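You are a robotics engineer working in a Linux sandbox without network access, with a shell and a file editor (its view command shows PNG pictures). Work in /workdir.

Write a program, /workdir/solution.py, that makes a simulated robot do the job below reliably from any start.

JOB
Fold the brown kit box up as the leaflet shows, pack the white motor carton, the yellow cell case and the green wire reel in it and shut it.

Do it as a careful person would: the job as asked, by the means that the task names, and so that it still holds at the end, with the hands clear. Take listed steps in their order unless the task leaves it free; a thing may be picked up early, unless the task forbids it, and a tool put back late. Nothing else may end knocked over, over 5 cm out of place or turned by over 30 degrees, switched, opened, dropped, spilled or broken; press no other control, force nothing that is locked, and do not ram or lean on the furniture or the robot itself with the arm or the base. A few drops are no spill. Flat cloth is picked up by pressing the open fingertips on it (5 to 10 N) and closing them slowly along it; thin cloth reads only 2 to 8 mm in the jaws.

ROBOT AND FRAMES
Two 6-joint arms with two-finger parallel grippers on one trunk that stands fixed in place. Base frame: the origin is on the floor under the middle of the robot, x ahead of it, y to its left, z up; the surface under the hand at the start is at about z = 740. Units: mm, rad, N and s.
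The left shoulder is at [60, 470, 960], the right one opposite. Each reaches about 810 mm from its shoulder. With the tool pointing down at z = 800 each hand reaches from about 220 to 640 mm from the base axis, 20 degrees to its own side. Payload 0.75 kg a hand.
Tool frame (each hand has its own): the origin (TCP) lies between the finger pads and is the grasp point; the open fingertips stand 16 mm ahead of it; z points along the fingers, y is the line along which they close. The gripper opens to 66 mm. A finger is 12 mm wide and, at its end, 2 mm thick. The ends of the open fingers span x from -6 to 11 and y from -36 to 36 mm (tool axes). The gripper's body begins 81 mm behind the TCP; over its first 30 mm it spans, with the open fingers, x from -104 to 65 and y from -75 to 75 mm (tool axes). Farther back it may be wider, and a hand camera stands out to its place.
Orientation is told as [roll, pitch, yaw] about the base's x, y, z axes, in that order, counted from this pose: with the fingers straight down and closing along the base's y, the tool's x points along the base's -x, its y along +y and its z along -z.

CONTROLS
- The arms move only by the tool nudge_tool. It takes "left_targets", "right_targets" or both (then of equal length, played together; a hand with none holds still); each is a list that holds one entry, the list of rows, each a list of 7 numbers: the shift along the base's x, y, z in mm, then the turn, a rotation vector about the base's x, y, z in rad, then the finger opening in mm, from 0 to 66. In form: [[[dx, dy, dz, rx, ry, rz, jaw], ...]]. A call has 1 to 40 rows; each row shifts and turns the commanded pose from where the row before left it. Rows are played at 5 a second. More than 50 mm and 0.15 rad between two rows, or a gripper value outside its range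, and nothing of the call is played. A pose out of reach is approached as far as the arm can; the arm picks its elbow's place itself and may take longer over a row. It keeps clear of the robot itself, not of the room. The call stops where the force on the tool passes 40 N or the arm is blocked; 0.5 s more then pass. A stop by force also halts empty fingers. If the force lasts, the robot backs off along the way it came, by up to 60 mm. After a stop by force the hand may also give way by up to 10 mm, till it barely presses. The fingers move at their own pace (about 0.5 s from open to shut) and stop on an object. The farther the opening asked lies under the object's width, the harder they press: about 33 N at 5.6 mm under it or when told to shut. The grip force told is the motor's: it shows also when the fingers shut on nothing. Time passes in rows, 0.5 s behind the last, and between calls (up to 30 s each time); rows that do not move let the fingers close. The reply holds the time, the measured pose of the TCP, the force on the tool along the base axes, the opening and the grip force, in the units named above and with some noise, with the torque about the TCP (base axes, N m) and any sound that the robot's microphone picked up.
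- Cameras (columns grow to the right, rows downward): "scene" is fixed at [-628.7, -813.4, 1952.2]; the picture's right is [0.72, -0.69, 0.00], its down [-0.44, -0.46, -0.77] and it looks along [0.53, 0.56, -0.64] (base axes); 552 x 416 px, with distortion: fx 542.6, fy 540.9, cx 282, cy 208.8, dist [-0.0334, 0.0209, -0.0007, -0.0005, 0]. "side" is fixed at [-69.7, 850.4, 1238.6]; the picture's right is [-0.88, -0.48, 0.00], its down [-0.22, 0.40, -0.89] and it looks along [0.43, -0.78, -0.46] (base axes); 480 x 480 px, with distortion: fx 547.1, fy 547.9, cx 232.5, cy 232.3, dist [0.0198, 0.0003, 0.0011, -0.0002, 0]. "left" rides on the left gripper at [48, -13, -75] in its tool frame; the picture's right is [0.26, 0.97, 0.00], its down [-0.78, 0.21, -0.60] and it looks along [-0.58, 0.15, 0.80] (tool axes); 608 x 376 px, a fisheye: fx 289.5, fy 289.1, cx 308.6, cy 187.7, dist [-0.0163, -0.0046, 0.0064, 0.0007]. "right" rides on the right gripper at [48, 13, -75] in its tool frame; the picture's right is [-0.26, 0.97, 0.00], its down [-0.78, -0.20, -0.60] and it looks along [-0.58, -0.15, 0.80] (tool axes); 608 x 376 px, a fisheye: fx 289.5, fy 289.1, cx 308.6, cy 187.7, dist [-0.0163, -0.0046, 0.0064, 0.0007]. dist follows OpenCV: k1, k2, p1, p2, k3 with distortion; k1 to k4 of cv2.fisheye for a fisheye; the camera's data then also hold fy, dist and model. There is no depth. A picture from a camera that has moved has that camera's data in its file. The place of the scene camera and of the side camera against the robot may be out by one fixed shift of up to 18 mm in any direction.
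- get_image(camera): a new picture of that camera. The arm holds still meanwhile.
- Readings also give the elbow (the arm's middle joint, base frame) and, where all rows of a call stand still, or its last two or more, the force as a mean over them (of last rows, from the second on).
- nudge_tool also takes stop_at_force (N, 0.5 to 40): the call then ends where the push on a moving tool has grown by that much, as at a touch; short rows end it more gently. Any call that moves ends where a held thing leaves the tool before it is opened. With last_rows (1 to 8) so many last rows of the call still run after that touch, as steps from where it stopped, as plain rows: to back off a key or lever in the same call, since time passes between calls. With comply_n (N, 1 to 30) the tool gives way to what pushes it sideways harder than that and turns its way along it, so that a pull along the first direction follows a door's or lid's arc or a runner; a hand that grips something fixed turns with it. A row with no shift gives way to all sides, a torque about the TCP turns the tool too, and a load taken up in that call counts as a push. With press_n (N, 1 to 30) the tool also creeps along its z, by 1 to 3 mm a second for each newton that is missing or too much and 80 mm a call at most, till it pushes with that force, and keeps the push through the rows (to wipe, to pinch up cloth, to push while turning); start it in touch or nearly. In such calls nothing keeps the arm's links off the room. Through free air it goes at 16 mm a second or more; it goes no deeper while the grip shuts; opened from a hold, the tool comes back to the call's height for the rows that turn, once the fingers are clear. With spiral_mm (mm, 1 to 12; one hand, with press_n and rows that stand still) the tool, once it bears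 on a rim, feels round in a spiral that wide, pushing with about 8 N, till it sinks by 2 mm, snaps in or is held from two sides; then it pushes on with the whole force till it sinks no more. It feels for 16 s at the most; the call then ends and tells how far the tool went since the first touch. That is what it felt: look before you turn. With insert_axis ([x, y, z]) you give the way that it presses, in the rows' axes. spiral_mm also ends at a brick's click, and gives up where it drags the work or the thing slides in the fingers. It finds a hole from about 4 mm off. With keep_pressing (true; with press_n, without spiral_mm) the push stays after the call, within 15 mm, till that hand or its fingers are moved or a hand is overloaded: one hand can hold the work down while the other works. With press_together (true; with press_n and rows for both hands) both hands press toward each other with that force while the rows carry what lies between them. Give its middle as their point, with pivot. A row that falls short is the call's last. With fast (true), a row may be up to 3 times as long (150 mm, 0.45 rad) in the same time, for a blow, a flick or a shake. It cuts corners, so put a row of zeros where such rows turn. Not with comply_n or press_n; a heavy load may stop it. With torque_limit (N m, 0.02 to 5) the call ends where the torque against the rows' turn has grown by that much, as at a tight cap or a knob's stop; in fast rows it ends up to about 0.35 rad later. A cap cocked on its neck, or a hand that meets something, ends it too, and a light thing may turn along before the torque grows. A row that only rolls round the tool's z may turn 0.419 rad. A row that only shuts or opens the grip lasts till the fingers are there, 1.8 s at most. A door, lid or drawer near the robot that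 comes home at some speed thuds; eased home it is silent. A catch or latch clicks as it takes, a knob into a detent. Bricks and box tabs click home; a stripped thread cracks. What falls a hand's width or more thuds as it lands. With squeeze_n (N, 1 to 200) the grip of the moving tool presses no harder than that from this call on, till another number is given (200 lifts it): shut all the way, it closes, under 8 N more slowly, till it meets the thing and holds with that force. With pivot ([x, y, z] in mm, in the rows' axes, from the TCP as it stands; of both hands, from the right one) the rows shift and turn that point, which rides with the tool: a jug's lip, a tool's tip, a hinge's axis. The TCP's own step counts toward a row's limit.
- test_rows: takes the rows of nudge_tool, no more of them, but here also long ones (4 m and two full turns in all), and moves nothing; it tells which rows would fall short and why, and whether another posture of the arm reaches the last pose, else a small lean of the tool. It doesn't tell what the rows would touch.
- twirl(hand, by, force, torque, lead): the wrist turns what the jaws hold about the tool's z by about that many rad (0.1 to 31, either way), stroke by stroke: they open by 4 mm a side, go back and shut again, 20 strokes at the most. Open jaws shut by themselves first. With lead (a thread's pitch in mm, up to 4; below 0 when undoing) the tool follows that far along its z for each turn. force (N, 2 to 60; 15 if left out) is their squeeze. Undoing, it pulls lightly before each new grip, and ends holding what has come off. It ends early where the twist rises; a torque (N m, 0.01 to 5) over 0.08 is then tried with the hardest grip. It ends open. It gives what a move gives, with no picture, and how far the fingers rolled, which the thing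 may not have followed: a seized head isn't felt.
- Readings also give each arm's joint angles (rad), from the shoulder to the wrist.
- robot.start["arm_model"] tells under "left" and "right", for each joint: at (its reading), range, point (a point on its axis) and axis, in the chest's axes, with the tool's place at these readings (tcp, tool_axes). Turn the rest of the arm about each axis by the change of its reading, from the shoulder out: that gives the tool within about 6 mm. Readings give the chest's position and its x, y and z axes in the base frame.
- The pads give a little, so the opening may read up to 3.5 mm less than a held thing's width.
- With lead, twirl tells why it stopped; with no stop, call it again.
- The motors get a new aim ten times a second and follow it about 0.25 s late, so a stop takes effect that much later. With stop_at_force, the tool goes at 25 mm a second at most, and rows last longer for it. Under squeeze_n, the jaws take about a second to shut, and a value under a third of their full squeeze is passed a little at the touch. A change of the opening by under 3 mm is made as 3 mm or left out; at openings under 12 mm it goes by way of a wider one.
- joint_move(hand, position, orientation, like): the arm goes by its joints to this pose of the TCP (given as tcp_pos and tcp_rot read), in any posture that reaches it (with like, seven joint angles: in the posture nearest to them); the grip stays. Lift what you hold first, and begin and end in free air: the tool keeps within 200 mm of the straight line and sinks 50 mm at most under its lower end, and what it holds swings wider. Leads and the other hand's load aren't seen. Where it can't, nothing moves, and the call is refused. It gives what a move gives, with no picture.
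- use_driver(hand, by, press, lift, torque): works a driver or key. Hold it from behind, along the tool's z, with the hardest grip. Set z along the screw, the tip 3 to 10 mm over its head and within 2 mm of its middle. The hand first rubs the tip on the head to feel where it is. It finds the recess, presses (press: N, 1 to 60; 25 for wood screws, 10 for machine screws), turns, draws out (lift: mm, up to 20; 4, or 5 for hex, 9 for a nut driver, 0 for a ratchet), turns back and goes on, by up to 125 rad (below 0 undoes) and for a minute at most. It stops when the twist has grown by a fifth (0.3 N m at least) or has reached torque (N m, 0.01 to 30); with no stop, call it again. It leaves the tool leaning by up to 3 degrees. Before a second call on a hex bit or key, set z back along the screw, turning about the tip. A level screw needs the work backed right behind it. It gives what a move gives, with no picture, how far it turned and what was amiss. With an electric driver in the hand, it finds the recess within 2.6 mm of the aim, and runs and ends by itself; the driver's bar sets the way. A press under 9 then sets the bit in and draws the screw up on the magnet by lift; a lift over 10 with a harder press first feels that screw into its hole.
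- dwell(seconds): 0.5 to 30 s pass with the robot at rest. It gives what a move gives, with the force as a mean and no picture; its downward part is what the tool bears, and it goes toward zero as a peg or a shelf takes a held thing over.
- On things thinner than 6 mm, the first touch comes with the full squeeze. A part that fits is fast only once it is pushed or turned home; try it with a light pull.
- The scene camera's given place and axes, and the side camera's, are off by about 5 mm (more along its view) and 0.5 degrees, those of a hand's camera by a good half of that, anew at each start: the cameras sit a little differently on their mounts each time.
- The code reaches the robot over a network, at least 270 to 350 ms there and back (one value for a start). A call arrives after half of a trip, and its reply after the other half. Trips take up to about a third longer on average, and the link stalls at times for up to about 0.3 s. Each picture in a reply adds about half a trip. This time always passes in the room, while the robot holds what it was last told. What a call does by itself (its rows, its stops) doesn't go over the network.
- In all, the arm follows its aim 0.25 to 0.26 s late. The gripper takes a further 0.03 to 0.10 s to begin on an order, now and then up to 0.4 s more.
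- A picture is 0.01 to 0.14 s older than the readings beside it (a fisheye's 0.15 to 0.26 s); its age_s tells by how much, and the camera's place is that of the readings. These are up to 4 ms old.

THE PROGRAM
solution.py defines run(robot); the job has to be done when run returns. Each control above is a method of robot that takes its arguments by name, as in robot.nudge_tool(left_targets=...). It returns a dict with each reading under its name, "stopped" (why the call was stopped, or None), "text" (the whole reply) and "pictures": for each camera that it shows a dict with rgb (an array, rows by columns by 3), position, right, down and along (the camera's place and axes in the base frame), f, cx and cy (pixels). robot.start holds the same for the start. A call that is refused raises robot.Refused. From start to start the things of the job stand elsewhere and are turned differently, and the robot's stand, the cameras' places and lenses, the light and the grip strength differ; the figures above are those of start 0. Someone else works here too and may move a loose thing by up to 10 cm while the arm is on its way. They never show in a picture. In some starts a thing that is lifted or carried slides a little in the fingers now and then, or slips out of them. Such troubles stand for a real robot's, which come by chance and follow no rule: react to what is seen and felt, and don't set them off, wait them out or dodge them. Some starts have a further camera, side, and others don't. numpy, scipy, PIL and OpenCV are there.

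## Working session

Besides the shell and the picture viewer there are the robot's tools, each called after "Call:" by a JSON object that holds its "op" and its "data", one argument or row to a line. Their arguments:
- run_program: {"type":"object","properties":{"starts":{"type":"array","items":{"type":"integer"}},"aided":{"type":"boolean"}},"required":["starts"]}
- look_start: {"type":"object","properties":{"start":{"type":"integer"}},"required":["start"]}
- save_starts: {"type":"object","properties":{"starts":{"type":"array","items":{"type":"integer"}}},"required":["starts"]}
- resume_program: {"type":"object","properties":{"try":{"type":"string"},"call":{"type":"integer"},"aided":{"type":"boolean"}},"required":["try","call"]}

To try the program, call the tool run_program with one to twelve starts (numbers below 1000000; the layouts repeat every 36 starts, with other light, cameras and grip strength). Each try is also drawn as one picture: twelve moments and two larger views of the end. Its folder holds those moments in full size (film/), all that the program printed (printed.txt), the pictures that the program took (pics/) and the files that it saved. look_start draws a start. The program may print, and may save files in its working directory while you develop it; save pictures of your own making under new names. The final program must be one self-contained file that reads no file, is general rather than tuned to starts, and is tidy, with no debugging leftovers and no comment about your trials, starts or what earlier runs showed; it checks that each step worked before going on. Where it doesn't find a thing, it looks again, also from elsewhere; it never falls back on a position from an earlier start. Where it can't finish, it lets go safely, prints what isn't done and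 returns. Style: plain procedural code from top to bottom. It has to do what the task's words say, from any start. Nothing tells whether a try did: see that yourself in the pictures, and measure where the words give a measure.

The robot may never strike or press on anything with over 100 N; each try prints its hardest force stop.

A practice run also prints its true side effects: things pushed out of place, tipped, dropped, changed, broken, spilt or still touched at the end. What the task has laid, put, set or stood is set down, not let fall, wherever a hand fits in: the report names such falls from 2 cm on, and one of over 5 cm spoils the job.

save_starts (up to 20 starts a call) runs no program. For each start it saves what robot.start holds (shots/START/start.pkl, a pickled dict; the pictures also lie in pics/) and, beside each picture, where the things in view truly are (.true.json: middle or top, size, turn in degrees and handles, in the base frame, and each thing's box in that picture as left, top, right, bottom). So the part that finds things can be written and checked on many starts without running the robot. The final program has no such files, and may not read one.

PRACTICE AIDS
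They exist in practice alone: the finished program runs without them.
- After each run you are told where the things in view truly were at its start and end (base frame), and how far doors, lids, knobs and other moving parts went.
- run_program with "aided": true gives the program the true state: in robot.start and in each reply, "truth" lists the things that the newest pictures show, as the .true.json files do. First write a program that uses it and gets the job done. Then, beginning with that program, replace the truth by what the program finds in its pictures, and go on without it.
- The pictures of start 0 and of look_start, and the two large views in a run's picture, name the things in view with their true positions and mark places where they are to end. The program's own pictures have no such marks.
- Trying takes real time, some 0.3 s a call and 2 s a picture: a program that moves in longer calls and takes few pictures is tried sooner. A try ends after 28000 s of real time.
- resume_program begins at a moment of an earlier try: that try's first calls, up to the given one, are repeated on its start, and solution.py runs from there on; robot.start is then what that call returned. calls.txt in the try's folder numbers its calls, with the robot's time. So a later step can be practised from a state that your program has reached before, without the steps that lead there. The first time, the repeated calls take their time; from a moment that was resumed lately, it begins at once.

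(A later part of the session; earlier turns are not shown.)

View /workdir/m.png

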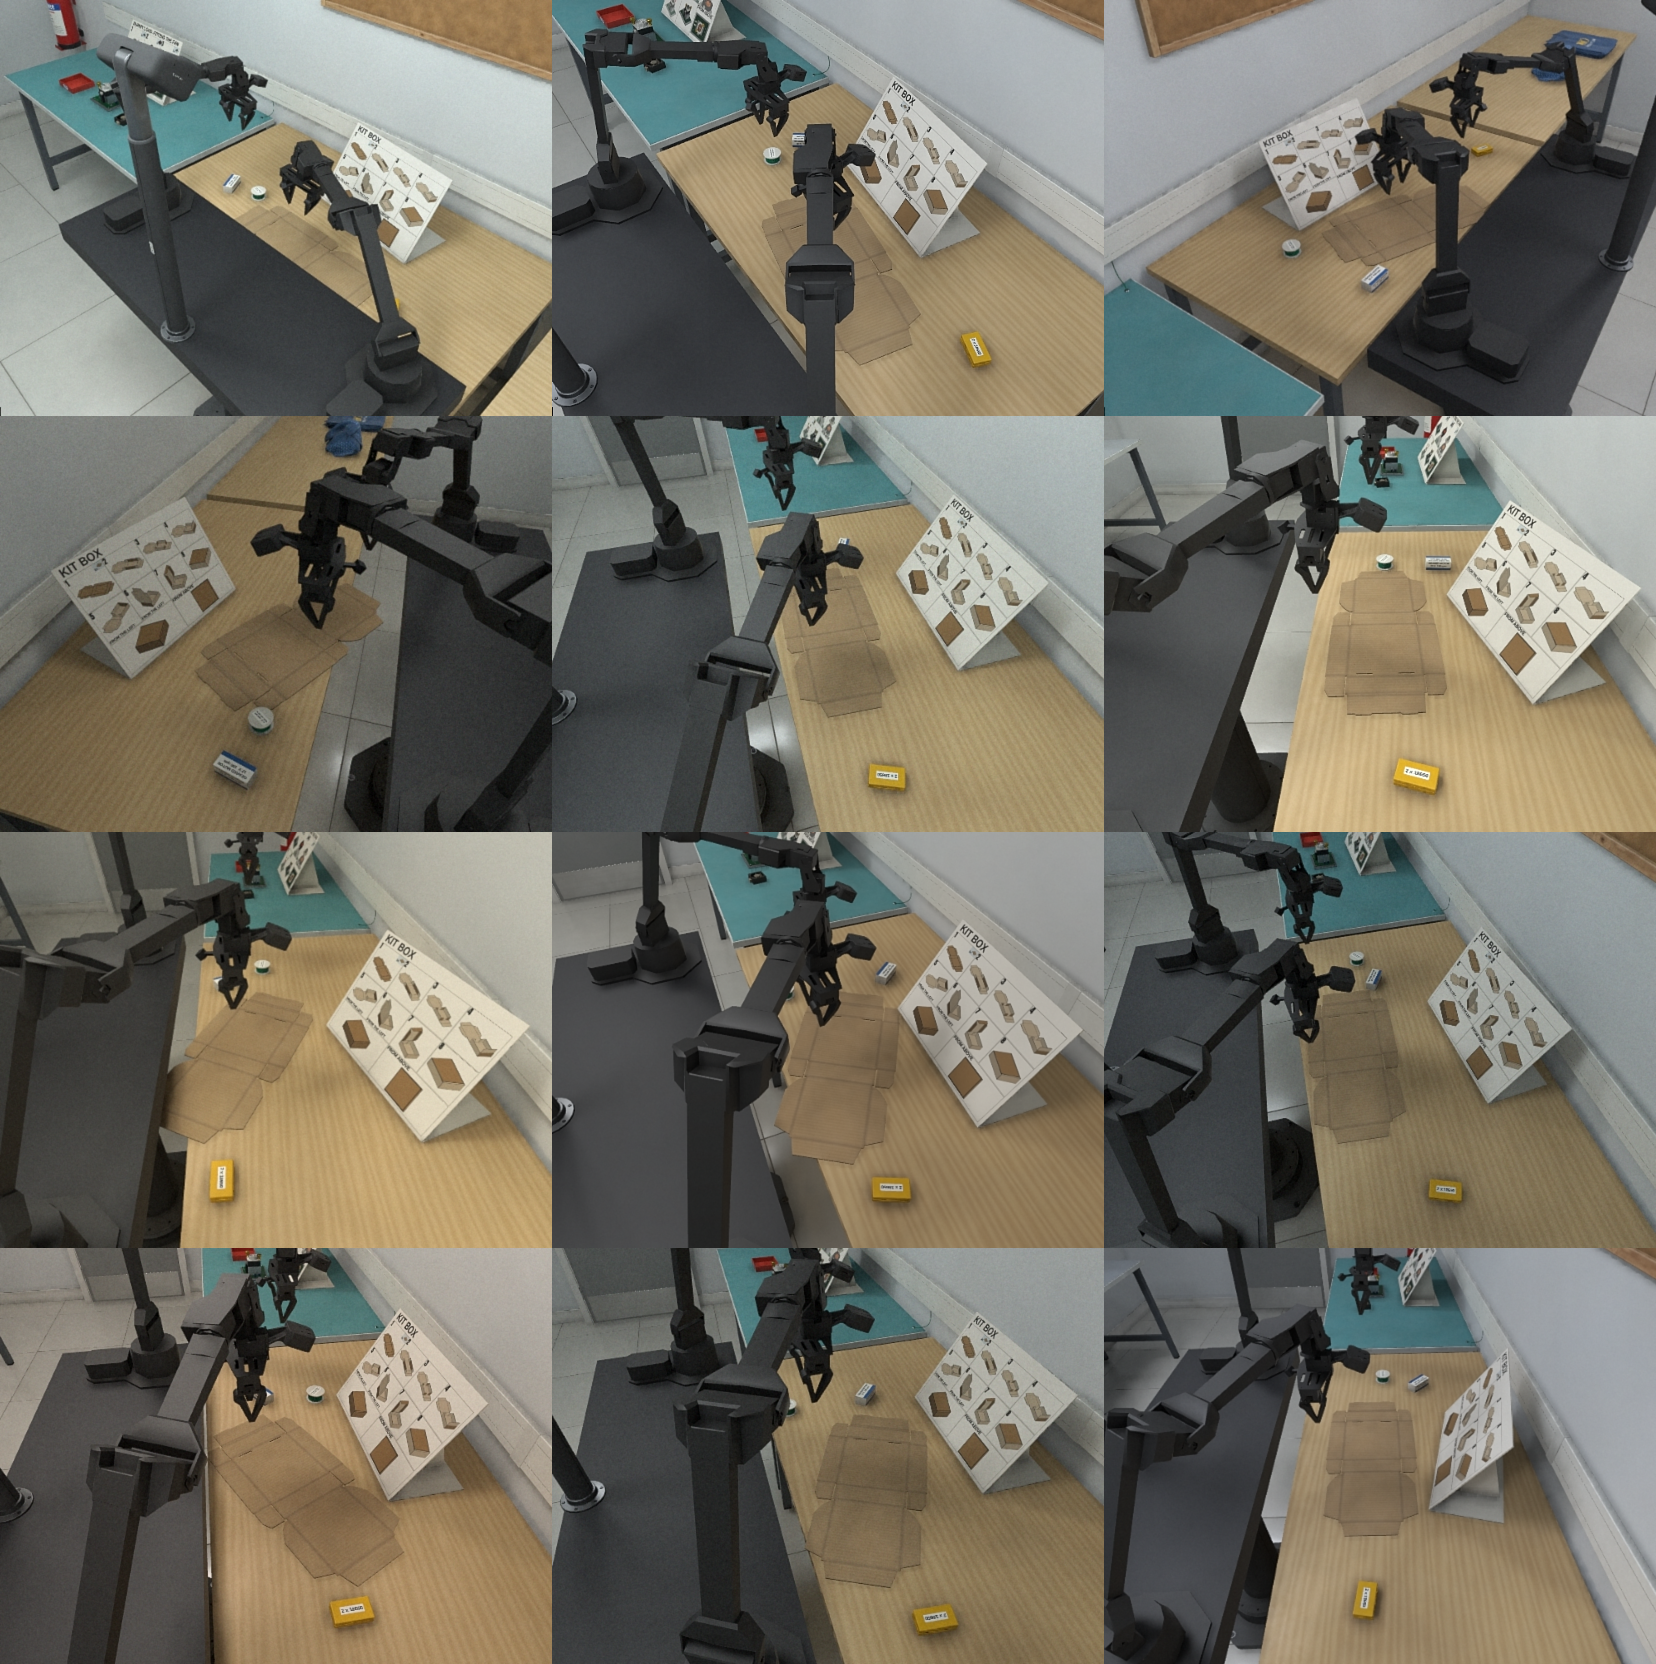

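View /workdir/m2.png

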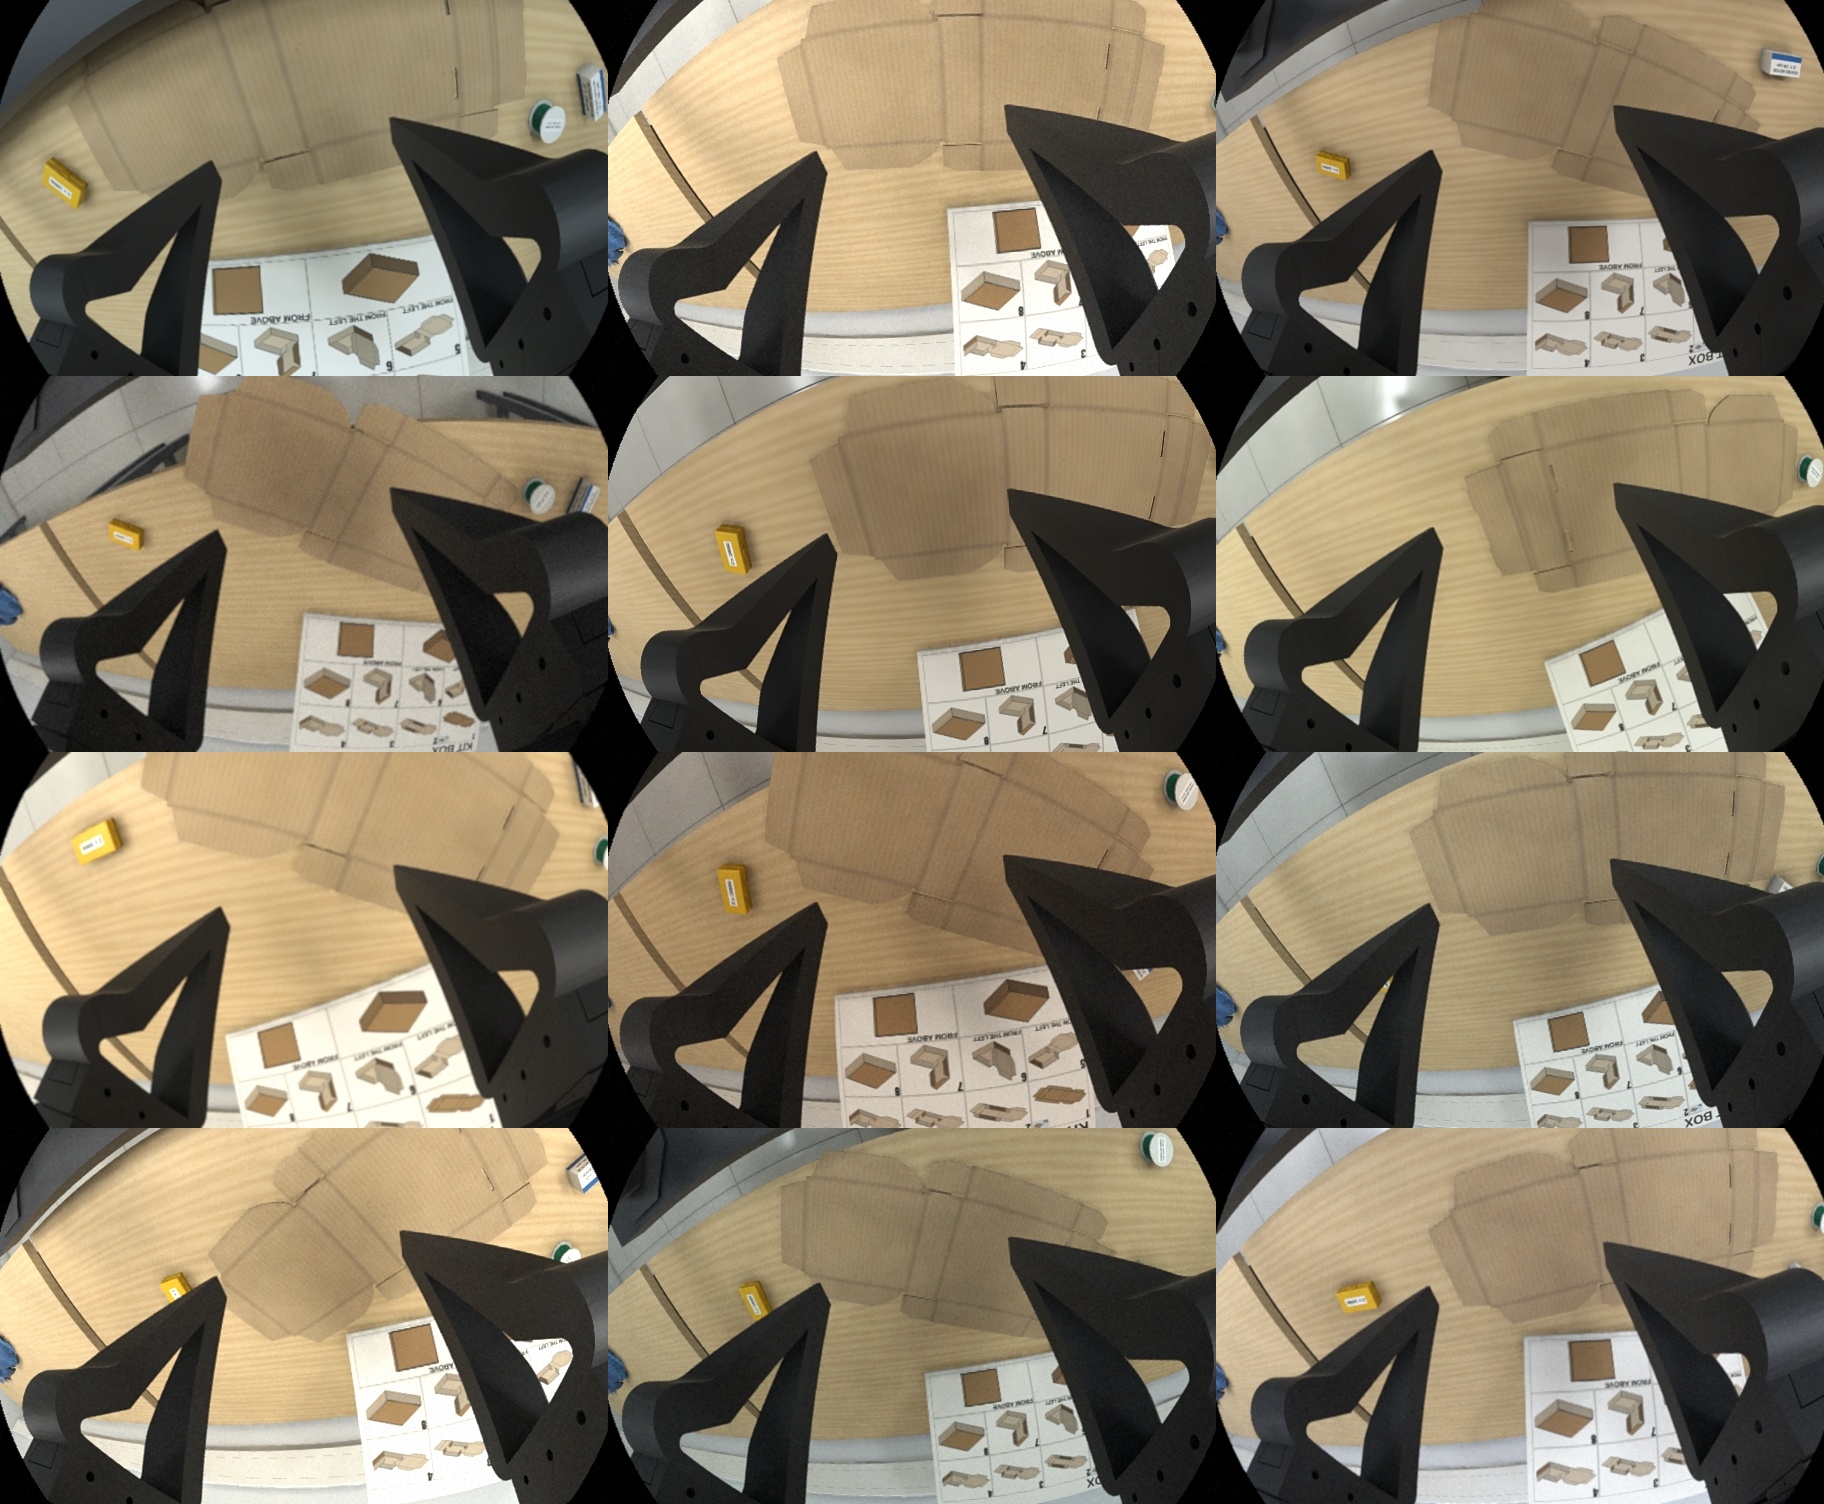

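```bash
cd /workdir; cat > geo.py <<'E'
import json,pickle,glob
import numpy as np
from collections import defaultdict
A=defaultdict(list)
for s in range(36):
    T={}
    for f in glob.glob(f'shots/{s}/pics/*.true.json'):
        for t in json.load(open(f))['things']: T[t['name']]=t
    b=T['brown kit box']; c=np.array(b['centre']); 
    ax=np.array(T['brown kit box lid']['centre'])-c
    a=np.arctan2(ax[1],ax[0])-np.pi/2
    R=np.array([[np.cos(a),-np.sin(a),0],[np.sin(a),np.cos(a),0],[0,0,1]])
    for n,t in T.items():
        if n.startswith('brown'):
            for k in ['centre','pivot','top']:
                if k in t: A[n,k].append(R.T@(np.array(t[k])-c))
            if 'axis' in t: A[n,'axis'].append(R.T@np.array(t['axis']))
            if 'handles' in t: A[n,'h'].append(R.T@(np.array(t['handles'][0])-c))
            if 'shut_open' in t: A[n,'so'].append(t['shut_open'])
for k,v in A.items(): print(k,np.round(np.mean(v,0),1),np.round(np.std(v,0),1),len(v))
E
python3 geo.py
```

```text
Traceback (most recent call last):
  File "/workdir/geo.py", line 10, in <module>
    ax=np.array(T['brown kit box lid']['centre'])-c
                ~^^^^^^^^^^^^^^^^^^^^^
KeyError: 'brown kit box lid'
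```

Call:
{"op": "look_start", "data": {
  "start": 5
}}

```text
t: 0.0
left_tcp_pos: [441.5, 376.0, 1059.2]
left_tcp_rot: [0.002, 0.009, 0.0]
left_force: [0.3, 0.9, 0.2]
left_torque: [0.04, 0.07, 0.0]
left_finger_gap: 66.0
left_gripper_force: 0.0
left_joint angles: [0.243, 0.12, 0.0, 1.424, 0.0, 1.609, 0.241]
left_elbow: [152.0, 447.0, 1251.0]
right_tcp_pos: [351.5, -41.2, 1018.1]
right_tcp_rot: [-0.011, 0.007, 0.002]
right_force: [-0.6, -0.3, 0.4]
right_torque: [-0.01, -0.05, -0.01]
right_finger_gap: 66.0
right_gripper_force: 0.1
right_joint angles: [0.974, 0.634, 0.0, 0.766, 0.0, 1.756, 0.972]
right_elbow: [187.0, -282.9, 1167.2]
chest position: [-0.0, -0.0, 959.9]
chest axes: [[1.0, 0.0, 0.0], [0.0, 1.0, 0.0], [0.0, 0.0, 1.0]]
pictures: runs/003_start5/pics/000_scene.png, runs/003_start5/pics/000_right.png, runs/003_start5/pics/000_left.png, runs/003_start5/pics/000_side.png
```

```bash
cd /workdir; sed -i "s/    ax=np.array.*/    ax=None/; s/    a=np.arctan2.*/    a=np.radians(b['yaw'])/" geo.py; python3 geo.py
```

```text
('brown kit box', 'centre') [0. 0. 0.] [0. 0. 0.] 36
('brown kit box inside', 'top') [0.1 1.8 2. ] [0.3 0.4 0. ] 36
('brown kit box back wall', 'centre') [  0.2 116.4   0. ] [0.7 0.4 0. ] 35
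('brown kit box back wall', 'pivot') [ 0.2 91.6  0. ] [0.6 0.4 0. ] 35
('brown kit box back wall', 'axis') [ 1. -0.  0.] [0. 0. 0.] 35
('brown kit box back wall', 'so') [90.  0.] [0. 0.] 35
('brown kit box right back ear', 'centre') [111.2 115.6   0. ] [0.7 0.7 0. ] 33
('brown kit box right back ear', 'pivot') [111.9  88.    0. ] [0.6 0.6 0. ] 33
('brown kit box right back ear', 'axis') [ 1. -0.  0.] [0. 0. 0.] 33
('brown kit box right back ear', 'h') [106.9 136.6   0. ] [0.8 0.7 0. ] 33
('brown kit box right back ear', 'so') [90.  0.] [0. 0.] 33
('brown kit box left back ear', 'centre') [-110.9  115.9    0. ] [0.7 0.6 0. ] 22
('brown kit box left back ear', 'pivot') [-111.6   88.3    0. ] [0.6 0.8 0. ] 22
('brown kit box left back ear', 'axis') [ 1. -0.  0.] [0. 0. 0.] 22
('brown kit box left back ear', 'h') [-101.   136.8    0. ] [0.8 0.6 0. ] 22
('brown kit box left back ear', 'so') [90.  0.] [0. 0.] 22
('brown kit box right side', 'centre') [ 1.112e+02 -1.000e-01  0.000e+00] [0.4 0.6 0. ] 33
('brown kit box right side', 'pivot') [86.6 -0.1  0. ] [0.4 0.5 0. ] 33
('brown kit box right side', 'axis') [-0. -1.  0.] [0. 0. 0.] 33
('brown kit box right side', 'so') [90.  0.] [0. 0.] 33
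('brown kit box left side', 'centre') [-111.1    0.3    0. ] [0.4 0.6 0. ] 15
('brown kit box left side', 'pivot') [-86.4   0.1   0. ] [0.4 0.6 0. ] 15
('brown kit box left side', 'axis') [0. 1. 0.] [0. 0. 0.] 15
('brown kit box left side', 'so') [90.  0.] [0. 0.] 15
('brown kit box lid', 'centre') [2.000e-01 2.273e+02 0.000e+00] [1.2 0.4 0. ] 35
('brown kit box lid', 'pivot') [  0.2 140.6   0. ] [0.8 0.5 0. ] 35
('brown kit box lid', 'axis') [ 1. -0.  0.] [0. 0. 0.] 35
('brown kit box lid', 'so') [90.  0.] [0. 0.] 35
('brown kit box right lid wing', 'centre') [101.5 230.5   0. ] [1.1 0.7 0. ] 36
('brown kit box right lid wing', 'pivot') [ 82.3 227.3   0. ] [1.1 0.6 0. ] 36
('brown kit box right lid wing', 'axis') [-0. -1.  0.] [0. 0. 0.] 36
('brown kit box right lid wing', 'h') [115.4 241.7   0. ] [1.3 0.7 0. ] 36
('brown kit box right lid wing', 'so') [90.  0.] [0. 0.] 36
('brown kit box left lid wing', 'centre') [-101.   230.7    0. ] [1.  0.5 0. ] 26
('brown kit box left lid wing', 'pivot') [-81.8 227.5   0. ] [1.1 0.6 0. ] 26
('brown kit box left lid wing', 'axis') [0. 1. 0.] [0. 0. 0.] 26
('brown kit box left lid wing', 'h') [-114.9  241.7    0. ] [1.1 0.7 0. ] 26
('brown kit box left lid wing', 'so') [90.  0.] [0. 0.] 26
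('brown kit box front wall', 'centre') [   0.  -116.3    0. ] [0.6 0.4 0. ] 33
('brown kit box front wall', 'pivot') [  0.1 -91.5   0. ] [0.5 0.4 0. ] 33
('brown kit box front wall', 'axis') [-1. -0.  0.] [0. 0. 0.] 33
('brown kit box front wall', 'so') [90.  0.] [0. 0.] 33
('brown kit box wall top', 'centre') [-1.000e-01 -1.442e+02  0.000e+00] [0.9 0.4 0. ] 32
('brown kit box wall top', 'pivot') [-1.000e-01 -1.405e+02  0.000e+00] [0.8 0.4 0. ] 32
('brown kit box wall top', 'axis') [-1.  0.  0.] [0. 0. 0.] 32
('brown kit box wall top', 'so') [90.  0.] [0. 0.] 32
('brown kit box right front ear', 'centre') [ 110.9 -117.6    0. ] [0.6 0.7 0. ] 32
('brown kit box right front ear', 'pivot') [111.7 -88.3   0. ] [0.5 0.6 0. ] 32
('brown kit box right front ear', 'axis') [-1.  0.  0.] [0. 0. 0.] 32
('brown kit box right front ear', 'h') [ 106.6 -140.2    0. ] [0.7 0.6 0. ] 32
('brown kit box right front ear', 'so') [90.  0.] [0. 0.] 32
('brown kit box inner wall', 'centre') [-1.000e-01 -1.717e+02  0.000e+00] [0.9 0.4 0. ] 29
('brown kit box inner wall', 'pivot') [  -0.  -147.4    0. ] [0.8 0.4 0. ] 29
('brown kit box inner wall', 'axis') [-1.  0.  0.] [0. 0. 0.] 29
('brown kit box inner wall', 'h') [-1.000e-01 -1.877e+02  0.000e+00] [0.9 0.4 0. ] 29
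('brown kit box inner wall', 'so') [90.  0.] [0. 0.] 29
('brown kit box left front ear', 'centre') [-111.3 -117.2    0. ] [0.6 0.7 0. ] 12
('brown kit box left front ear', 'pivot') [-111.8  -87.7    0. ] [0.6 0.7 0. ] 12
('brown kit box left front ear', 'axis') [-1.  0.  0.] [0. 0. 0.] 12
('brown kit box left front ear', 'h') [-101.4 -140.     0. ] [0.7 0.6 0. ] 12
('brown kit box left front ear', 'so') [90.  0.] [0. 0.] 12
('brown kit box lid flap', 'centre') [  0.5 333.6   0. ] [1.4 0.4 0. ] 23
('brown kit box lid flap', 'pivot') [  0.4 313.5   0. ] [1.3 0.3 0. ] 23
('brown kit box lid flap', 'axis') [ 1. -0.  0.] [0. 0. 0.] 23
('brown kit box lid flap', 'h') [  0.6 346.6   0. ] [1.5 0.4 0. ] 23
('brown kit box lid flap', 'so') [90.  0.] [0. 0.] 23
```

```bash
cd /workdir; python3 -c "
import cv2,numpy as np
im=cv2.imread('shots/5/pics/000_scene.png'); print(im.shape)
a=cv2.resize(im[70:300,330:550],None,fx=4,fy=4,interpolation=cv2.INTER_CUBIC)
b=cv2.resize(im[110:340,180:370],None,fx=4,fy=4,interpolation=cv2.INTER_CUBIC)
cv2.imwrite('m.png',np.hstack([b,a]))
"
```

```text
(416, 552, 3)
```

View /workdir/m.png

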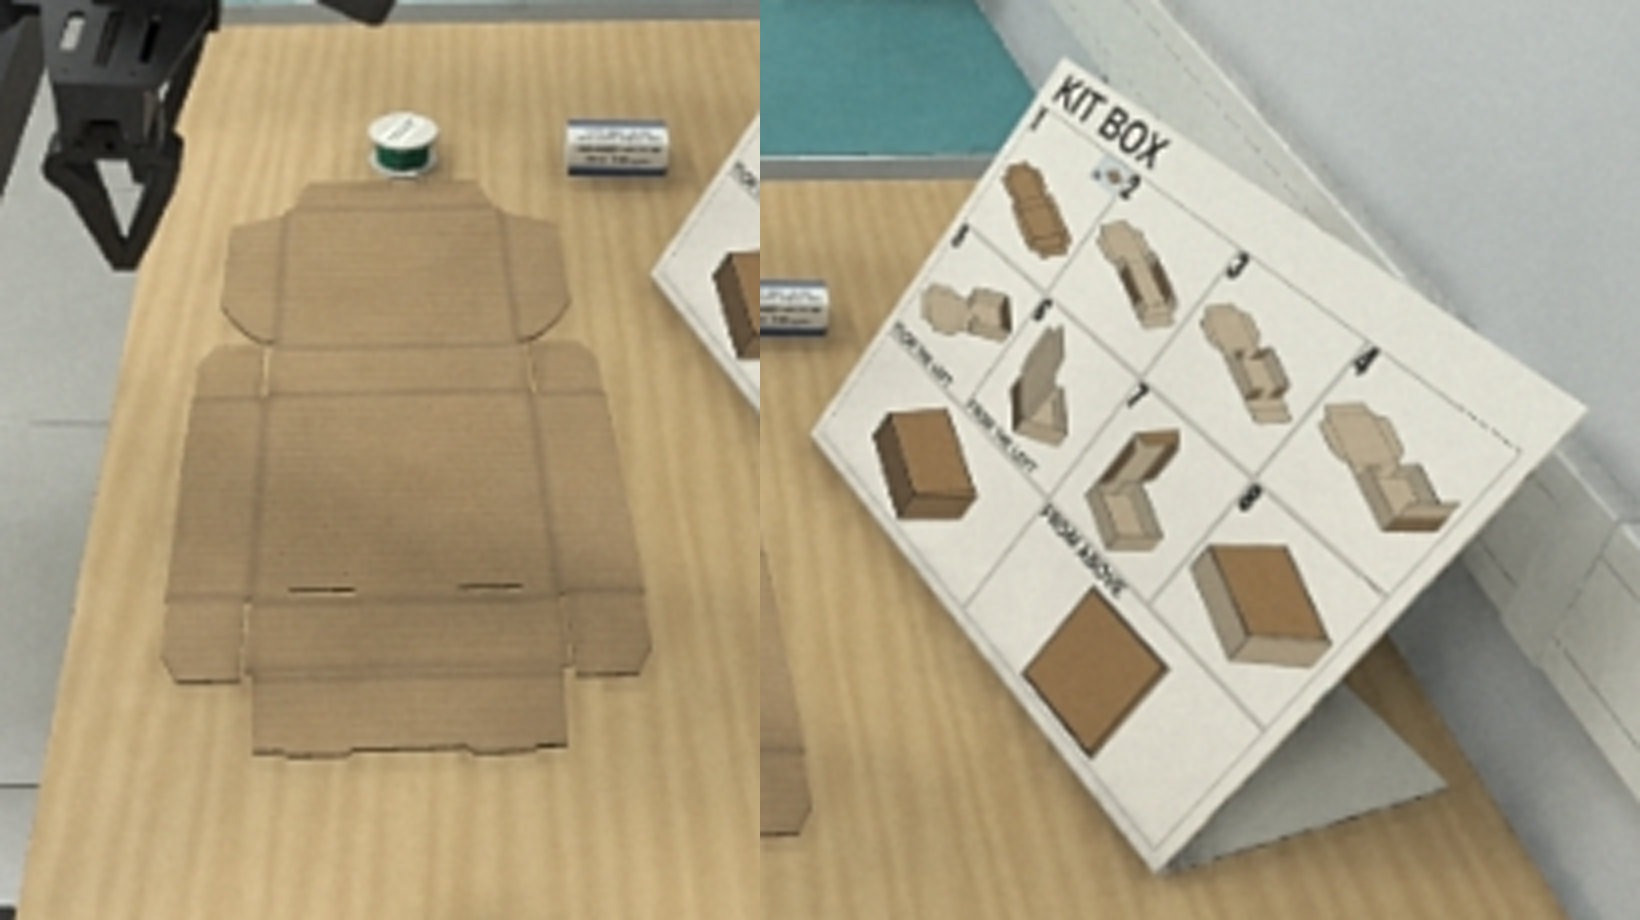

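```bash
mkdir -p /workdir/dev; cd /workdir; cat > dev/cam.py <<'E'
import numpy as np, cv2, json, pickle, glob
def loadpic(path):
    p=json.load(open(path.replace('.png','.json'))); p['rgb']=cv2.imread(path)[:,:,::-1].copy(); return p
def camRt(p):
    R=np.array([p['right'],p['down'],p['along']],float).T
    u,_,vt=np.linalg.svd(R); return u@vt,np.array(p['position'],float)
def proj_c(p,Q):
    Q=np.asarray(Q,float); d=p['dist']
    if p['model']=='fisheye':
        r=np.hypot(Q[...,0],Q[...,1])+1e-9; th=np.arctan2(r,Q[...,2]); t2=th*th
        s=th*(1+t2*(d[0]+t2*(d[1]+t2*(d[2]+t2*d[3]))))/r
        x,y=Q[...,0]*s,Q[...,1]*s
    else:
        z=np.maximum(Q[...,2],1e-3); a,b=Q[...,0]/z,Q[...,1]/z; r2=np.minimum(a*a+b*b,2.0)
        k=1+r2*(d[0]+r2*(d[1]+r2*d[4]))
        x=a*k+2*d[2]*a*b+d[3]*(r2+2*a*a); y=b*k+d[2]*(r2+2*b*b)+2*d[3]*a*b
    return np.stack([p['f']*x+p['cx'],p['fy']*y+p['cy']],-1)
def proj(p,P):
    R,t=camRt(p); return proj_c(p,(np.asarray(P,float)-t)@R)
def topdown(p,x0,x1,y0,y1,res=1.0,z=741):
    # picture: up = +x, left = +y
    X,Y=np.meshgrid(np.arange(x1,x0,-res),np.arange(y1,y0,-res),indexing='ij')
    uv=proj(p,np.stack([X,Y,np.full_like(X,z,dtype=float)],-1)).astype(np.float32)
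    return cv2.remap(p['rgb'],uv[...,0],uv[...,1],cv2.INTER_LINEAR)
def truth(s):
    T={}
    for f in glob.glob(f'/workdir/shots/{s}/pics/*.true.json'):
        for t in json.load(open(f))['things']: T[t['name']]=t
    return T
def start(s): return pickle.load(open(f'/workdir/shots/{s}/start.pkl','rb'))
E
python3 -c "
import sys; sys.path.insert(0,'dev')
from cam import *
ims=[]
for s in range(36):
    st=start(s); im=topdown(st['pictures']['scene'],100,900,-600,600,4.0)[:,:,::-1].copy()
    for x in range(200,900,100):
        r=int((900-x)/4); cv2.line(im,(0,r),(8,r),(0,0,255),1); cv2.line(im,(292,r),(300,r),(0,0,255),1); cv2.line(im,(147,r),(153,r),(0,0,255),1)
    cv2.putText(im,str(s),(10,15),0,0.5,(0,255,255),2); ims.append(im)
cv2.imwrite('m.png',np.vstack([np.hstack(ims[i*6:i*6+6]) for i in range(6)]))
"
```

```text
(no output)
```

View /workdir/m.png

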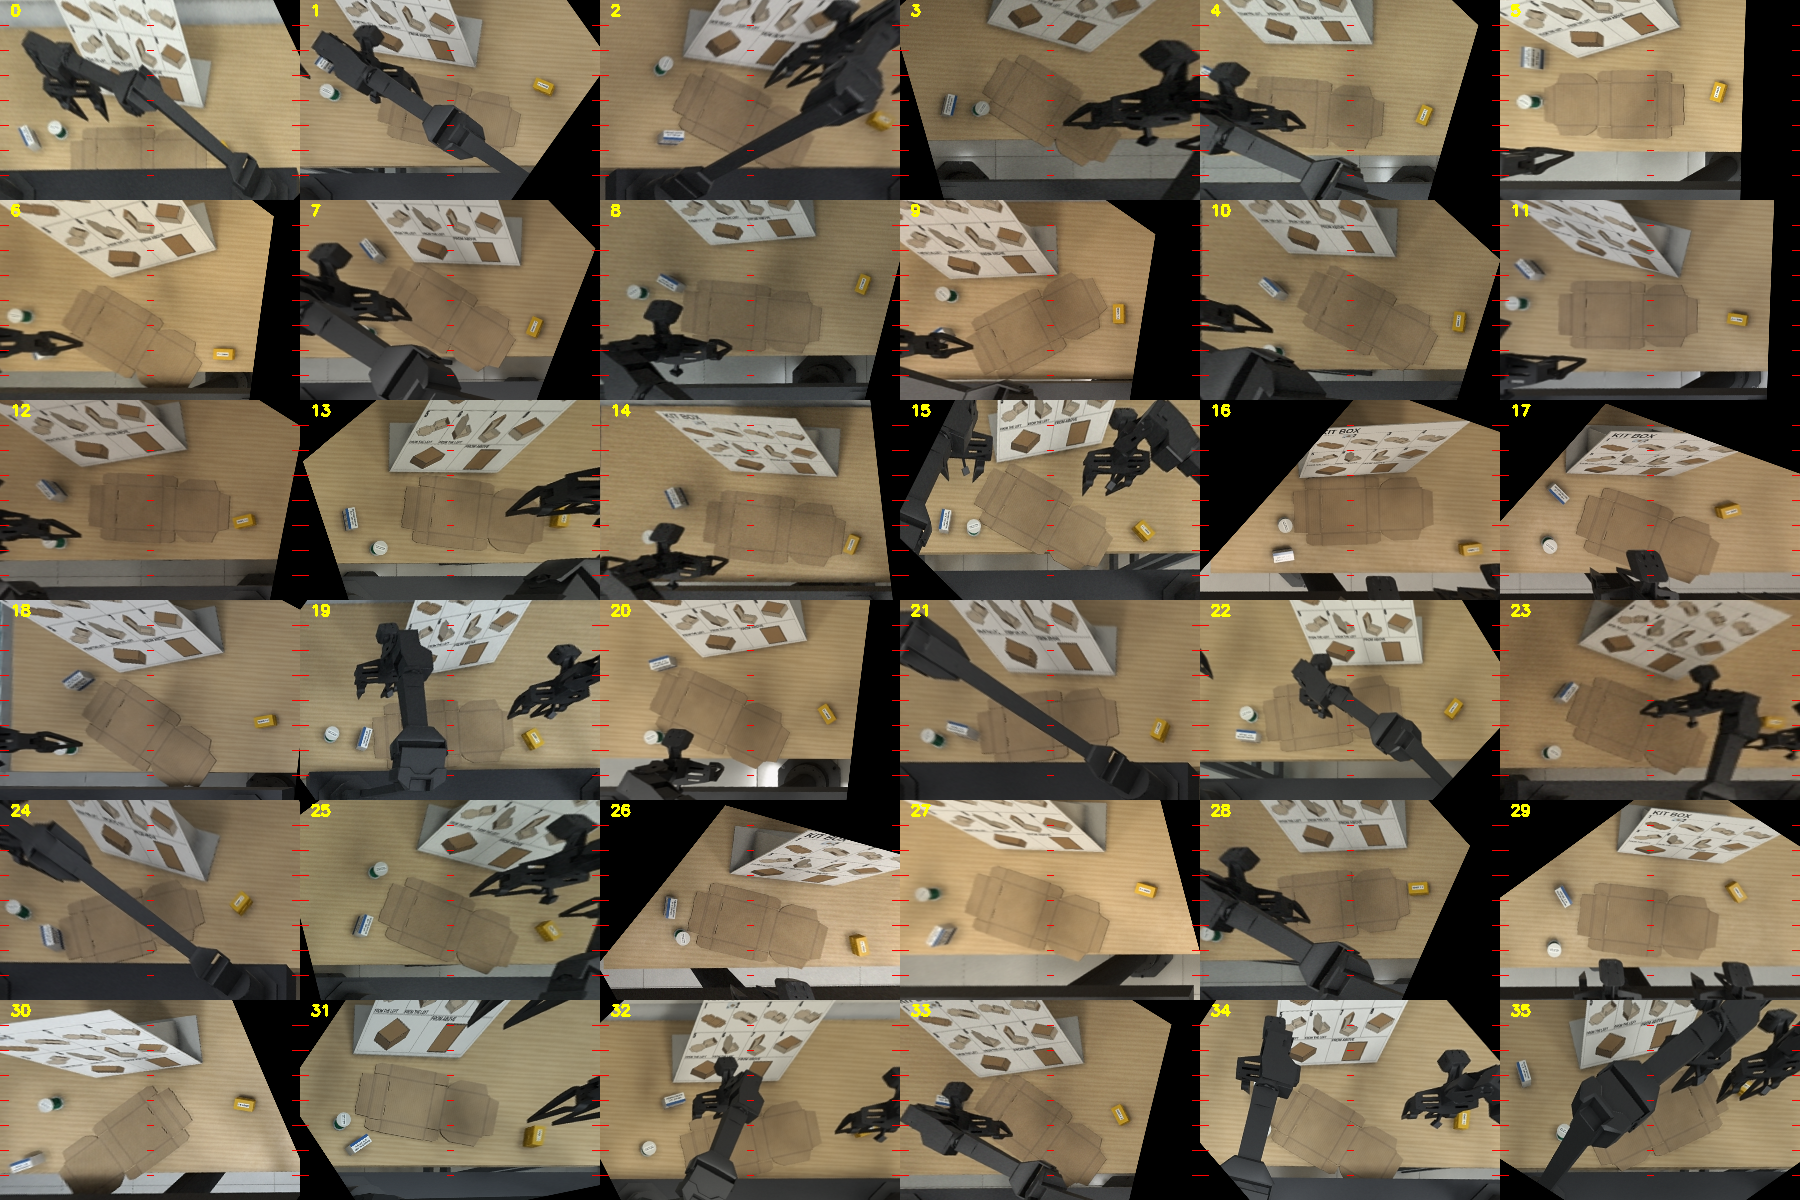

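```bash
cd /workdir; cat > dev/base.py <<'E'
import numpy as np, cv2, time, os, sys, pickle
from scipy.spatial.transform import Rotation as Rot
np.set_printoptions(precision=2,suppress=True,linewidth=160)
R0=np.diag([-1.,1.,-1.])
def rpy2R(r): return Rot.from_euler('xyz',r).as_matrix()@R0
def R2rpy(R): return Rot.from_matrix(R@R0).as_euler('xyz')
def unit(v): v=np.asarray(v,float); return v/np.linalg.norm(v)
def frame(z,y=None,x=None):
    z=unit(z)
    if y is not None:
        y=np.asarray(y,float); y=unit(y-z*(y@z)); x=np.cross(y,z)
    else:
        x=np.asarray(x,float); x=unit(x-z*(x@z)); y=np.cross(z,x)
    return np.column_stack([x,y,z])
def pose(r,h): return np.array(r[h+'_tcp_pos'],float),rpy2R(r[h+'_tcp_rot'])
def rows_to(p0,Ra,p1,Rb,jaw,step=30,rstep=0.12,n=None):
    d=np.asarray(p1,float)-p0; w=Rot.from_matrix(Rb@Ra.T).as_rotvec()
    n=n or max(1,int(np.ceil(max(np.linalg.norm(d)/step,np.linalg.norm(w)/rstep))))
    return [[*map(float,d/n),*map(float,w/n),float(jaw)] for _ in range(n)]
E
cat > dev/e1.py <<'E'
def run(robot):
    print(os.getcwd(), os.listdir('.'), os.path.exists('/workdir/dev/base.py'))
    r=robot.start
    def show(r,tag):
        print(tag,'t',r['t'],'L',r['left_tcp_pos'],r['left_tcp_rot'],r['left_force'],'R',r['right_tcp_pos'],r['right_tcp_rot'],r['right_force'],r['stopped'],list(r.get('pictures',{})),'wall %.1f'%(time.time()-t0))
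    t0=time.time()
    def go(h,p,R,jaw=66):
        nonlocal r
        p0,Ra=pose(r,h)
        r=robot.nudge_tool(**{h+'_targets':[rows_to(p0,Ra,p,R,jaw)]}); show(r,f'go {h} {p}')
    go('right',[330,-330,1000],R0)
    print(r['text'])
    for i in range(2):
        r=robot.nudge_tool(right_targets=[[[0,0,0,0,0,0,66]]]); show(r,'zero')
    go('left',[520,230,880],frame([0.75,-0.25,-0.6],x=[0,0,1])@np.diag([-1,-1,1]))
    r=robot.get_image(camera='left'); show(r,'img')
    go('left',[590,200,900],frame([0.6,-0.45,-0.6],x=[0,0,1])@np.diag([-1,-1,1]))
    r=robot.get_image(camera='left'); show(r,'img')
    go('left',[580,130,900],frame([0.6,-0.45,-0.6],x=[0,0,1])@np.diag([-1,-1,1]))
    r=robot.get_image(camera='left'); show(r,'img')
    r=robot.get_image(camera='scene'); show(r,'img')
    print(r['text'])
    print(robot.test_rows(left_targets=[[[0,0,100,0,0,0,66],[300,0,0,0,0,0,66]]]))
E
cat dev/base.py dev/e1.py > solution.py
```

```text
(no output)
```

Call:
{"op": "run_program", "data": {
  "starts": [8],
  "aided": true
}}

```text
start 8: the program crashed; ended at 9 s after 5 calls; force stops 0; side effects: none; picture: runs/004_start8/film.png
truly, at the start (base frame, mm): brown kit box middle [441.0, 72.0, 741.0], turned 174.0 degrees; white motor carton middle [570.0, 294.0, 755.0], turned 59.0 degrees; brown kit box inside top [441.0, 70.0, 743.0], turned 174.0 degrees; yellow cell case middle [561.0, -455.0, 751.0], turned -21.0 degrees; green wire reel middle [534.0, 426.0, 754.0], turned -53.0 degrees; brown kit box right lid wing middle [317.0, -147.0, 741.0], turned to 0.0 degrees (shut 90.0, open 0.0); brown kit box right back ear middle [319.0, -32.0, 741.0], turned to 0.0 degrees (shut 90.0, open 0.0); brown kit box lid middle [418.0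, -154.0, 741.0], turned to 0.0 degrees (shut 90.0, open 0.0); brown kit box back wall middle [429.0, -44.0, 741.0], turned to -0.0 degrees (shut 90.0, open 0.0); brown kit box right front ear middle [343.0, 200.0, 741.0], turned to -0.0 degrees (shut 90.0, open 0.0); brown kit box front wall middle [453.0, 188.0, 741.0], turned to -0.0 degrees (shut 90.0, open 0.0); brown kit box wall top middle [456.0, 215.0, 741.0], turned to -0.0 degrees (shut 90.0, open 0.0); brown kit box lid flap middle [407.0, -260.0, 741.0], turned to 0.0 degrees (shut 90.0, open 0.0); brown kit box inner wall middle [459.0, 243.0, 741.0], turned to 0.0 degrees (shut 90.0, open 0.0); brown kit box right side middle [330.0, 83.0, 741.0], turned to 0.0 degrees (shut 90.0, open 0.0); brown kit box left lid wing middle [518.0, -168.0, 741.0], turned to 0.0 degrees (shut 90.0, open 0.0)
truly, at the end (base frame, mm): brown kit box middle [441.0, 72.0, 741.0], turned 174.0 degrees; white motor carton middle [570.0, 294.0, 755.0], turned 59.0 degrees; brown kit box inside top [441.0, 70.0, 743.0], turned 174.0 degrees; yellow cell case middle [561.0, -455.0, 751.0], turned -21.0 degrees; green wire reel middle [534.0, 426.0, 754.0], turned -53.0 degrees; brown kit box left front ear middle [564.0, 177.0, 741.0], turned to -0.0 degrees (shut 90.0, open 0.0); brown kit box wall top middle [456.0, 215.0, 741.0], turned to -0.0 degrees (shut 90.0, open 0.0); brown kit box inner wall middle [459.0, 243.0, 741.0], turned to 0.0 degrees (shut 90.0, open 0.0); brown kit box front wall middle [453.0, 188.0, 741.0], turned to -0.0 degrees (shut 90.0, open 0.0); brown kit box left side middle [552.0, 61.0, 741.0], turned to 0.0 degrees (shut 90.0, open 0.0); brown kit box right front ear middle [343.0, 200.0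, 741.0], turned to -0.0 degrees (shut 90.0, open 0.0); brown kit box right side middle [330.0, 83.0, 741.0], turned to 0.0 degrees (shut 90.0, open 0.0); brown kit box lid flap middle [407.0, -260.0, 741.0], turned to 0.0 degrees (shut 90.0, open 0.0); brown kit box left back ear middle [540.0, -55.0, 741.0], turned to 0.0 degrees (shut 90.0, open 0.0); brown kit box back wall middle [429.0, -44.0, 741.0], turned to -0.0 degrees (shut 90.0, open 0.0); brown kit box right lid wing middle [317.0, -147.0, 741.0], turned to 0.0 degrees (shut 90.0, open 0.0)
truly, parts that move: brown kit box right lid wing turns from 90 (shut) to 0 (open) degrees: 0 at the start, 0 to 0 on the way, 0 at the end; brown kit box right back ear turns from 90 (shut) to 0 (open) degrees: 0 at the start, 0 to 0 on the way, 0 at the end; brown kit box lid turns from 90 (shut) to 0 (open) degrees: 0 at the start, 0 to 0 on the way, 0 at the end; brown kit box back wall turns from 90 (shut) to 0 (open) degrees: -0 at the start, -0 to -0 on the way, -0 at the end; brown kit box right front ear turns from 90 (shut) to 0 (open) degrees: -0 at the start, -0 to -0 on the way, -0 at the end; brown kit box front wall turns from 90 (shut) to 0 (open) degrees: -0 at the start, -0 to -0 on the way, -0 at the end; brown kit box wall top turns from 90 (shut) to 0 (open) degrees: -0 at the start, -0 to -0 on the way, -0 at the end; brown kit box lid flap turns from 90 (shut) to 0 (open) degrees: 0 at the start, 0 to 0 on the way, 0 at the end
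/workdir/runs/004_start8 ['.link', 'solution.py', 'printed.txt', 'pics'] True
go right [330, -330, 1000] t 2.5 L [364.1, 206.4, 1045.9] [0.005, 0.009, -0.004] [-0.5, 0.7, -1.0] R [330.5, -327.9, 1001.2] [-0.002, 0.014, 0.0] [6.4, 3.7, 2.6] None [] wall 0.5
t: 2.5
left_tcp_pos: [364.1, 206.4, 1045.9]
left_tcp_rot: [0.005, 0.009, -0.004]
left_force: [-0.5, 0.7, -1.0]
left_torque: [-0.1, -0.04, 0.01]
left_finger_gap: 66.0
left_gripper_force: 0.0
left_joint angles: [0.714, 0.154, 0.0, 1.422, 0.002, 1.576, 0.71]
left_elbow: [139.0, 402.0, 1246.9]
right_tcp_pos: [330.5, -327.9, 1001.2]
right_tcp_rot: [-0.002, 0.014, 0.0]
right_force: [6.4, 3.7, 2.6]
right_torque: [-0.12, 0.18, -0.01]
right_finger_gap: 66.0
right_gripper_force: 0.0
right_joint angles: [0.48, -0.145, 0.0, 1.932, 0.005, 1.368, 0.478]
right_elbow: [74.1, -462.9, 1264.9]
right joints allow a turn about the tool's z of: [2.443, -3.491]
chest position: [-0.0, -0.0, 960.1]
chest axes: [[1.0, 0.0, 0.0], [0.0, 1.0, 0.0], [0.0, 0.0, 1.0]]
zero t 3.7 L [364.1, 206.4, 1045.9] [0.005, 0.009, -0.004] [-1.0, 0.3, -0.5] R [330.4, -328.0, 1001.2] [0.002, 0.016, 0.0] [5.5, 3.9, 1.0] None [] wall 0.8
zero t 4.8 L [364.1, 206.4, 1046.0] [0.005, 0.009, -0.004] [-1.2, 0.3, -0.2] R [330.2, -328.1, 1001.1] [0.002, 0.016, 0.0] [6.3, 4.5, 1.9] None [] wall 1.0
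go left [520, 230, 880] t 7.9 L [517.8, 228.2, 886.2] [-0.028, -0.927, -0.307] [1.5, -1.1, 2.9] R [330.0, -328.4, 1001.0] [0.002, 0.016, 0.0] [3.2, 2.5, 1.0] None [] wall 1.6
Traceback (most recent call last):
  File "solution.py", line 35, in run
    r=robot.get_image(camera='left'); show(r,'img')
                                      ~~~~^^^^^^^^^
  File "solution.py", line 24, in show
    print(tag,'t',r['t'],'L',r['left_tcp_pos'],r['left_tcp_rot'],r['left_force'],'R',r['right_tcp_pos'],r['right_tcp_rot'],r['right_force'],r['stopped'],list(r.get('pictures',{})),'wall %.1f'%(time.time()-t0))
                  ~^^^^^
KeyError: 't'
```

```bash
cd /workdir; sed -i "s/; show(r,'img')//; s/r=robot.get_image/q=robot.get_image/; s/^    print(r\['text'\])\n    print(robot//" dev/e1.py; python3 - <<'E'
s=open('/workdir/dev/e1.py').read()
s=s.replace("    print(r['text'])\n    print(robot.test","    print(q['text'],q.keys(),len(q['truth']))\n    print(robot.test").replace("    print(r['text'])\n","")
open('/workdir/dev/e1.py','w').write(s)
E
cat dev/base.py dev/e1.py > solution.py
```

```text
(no output)
```

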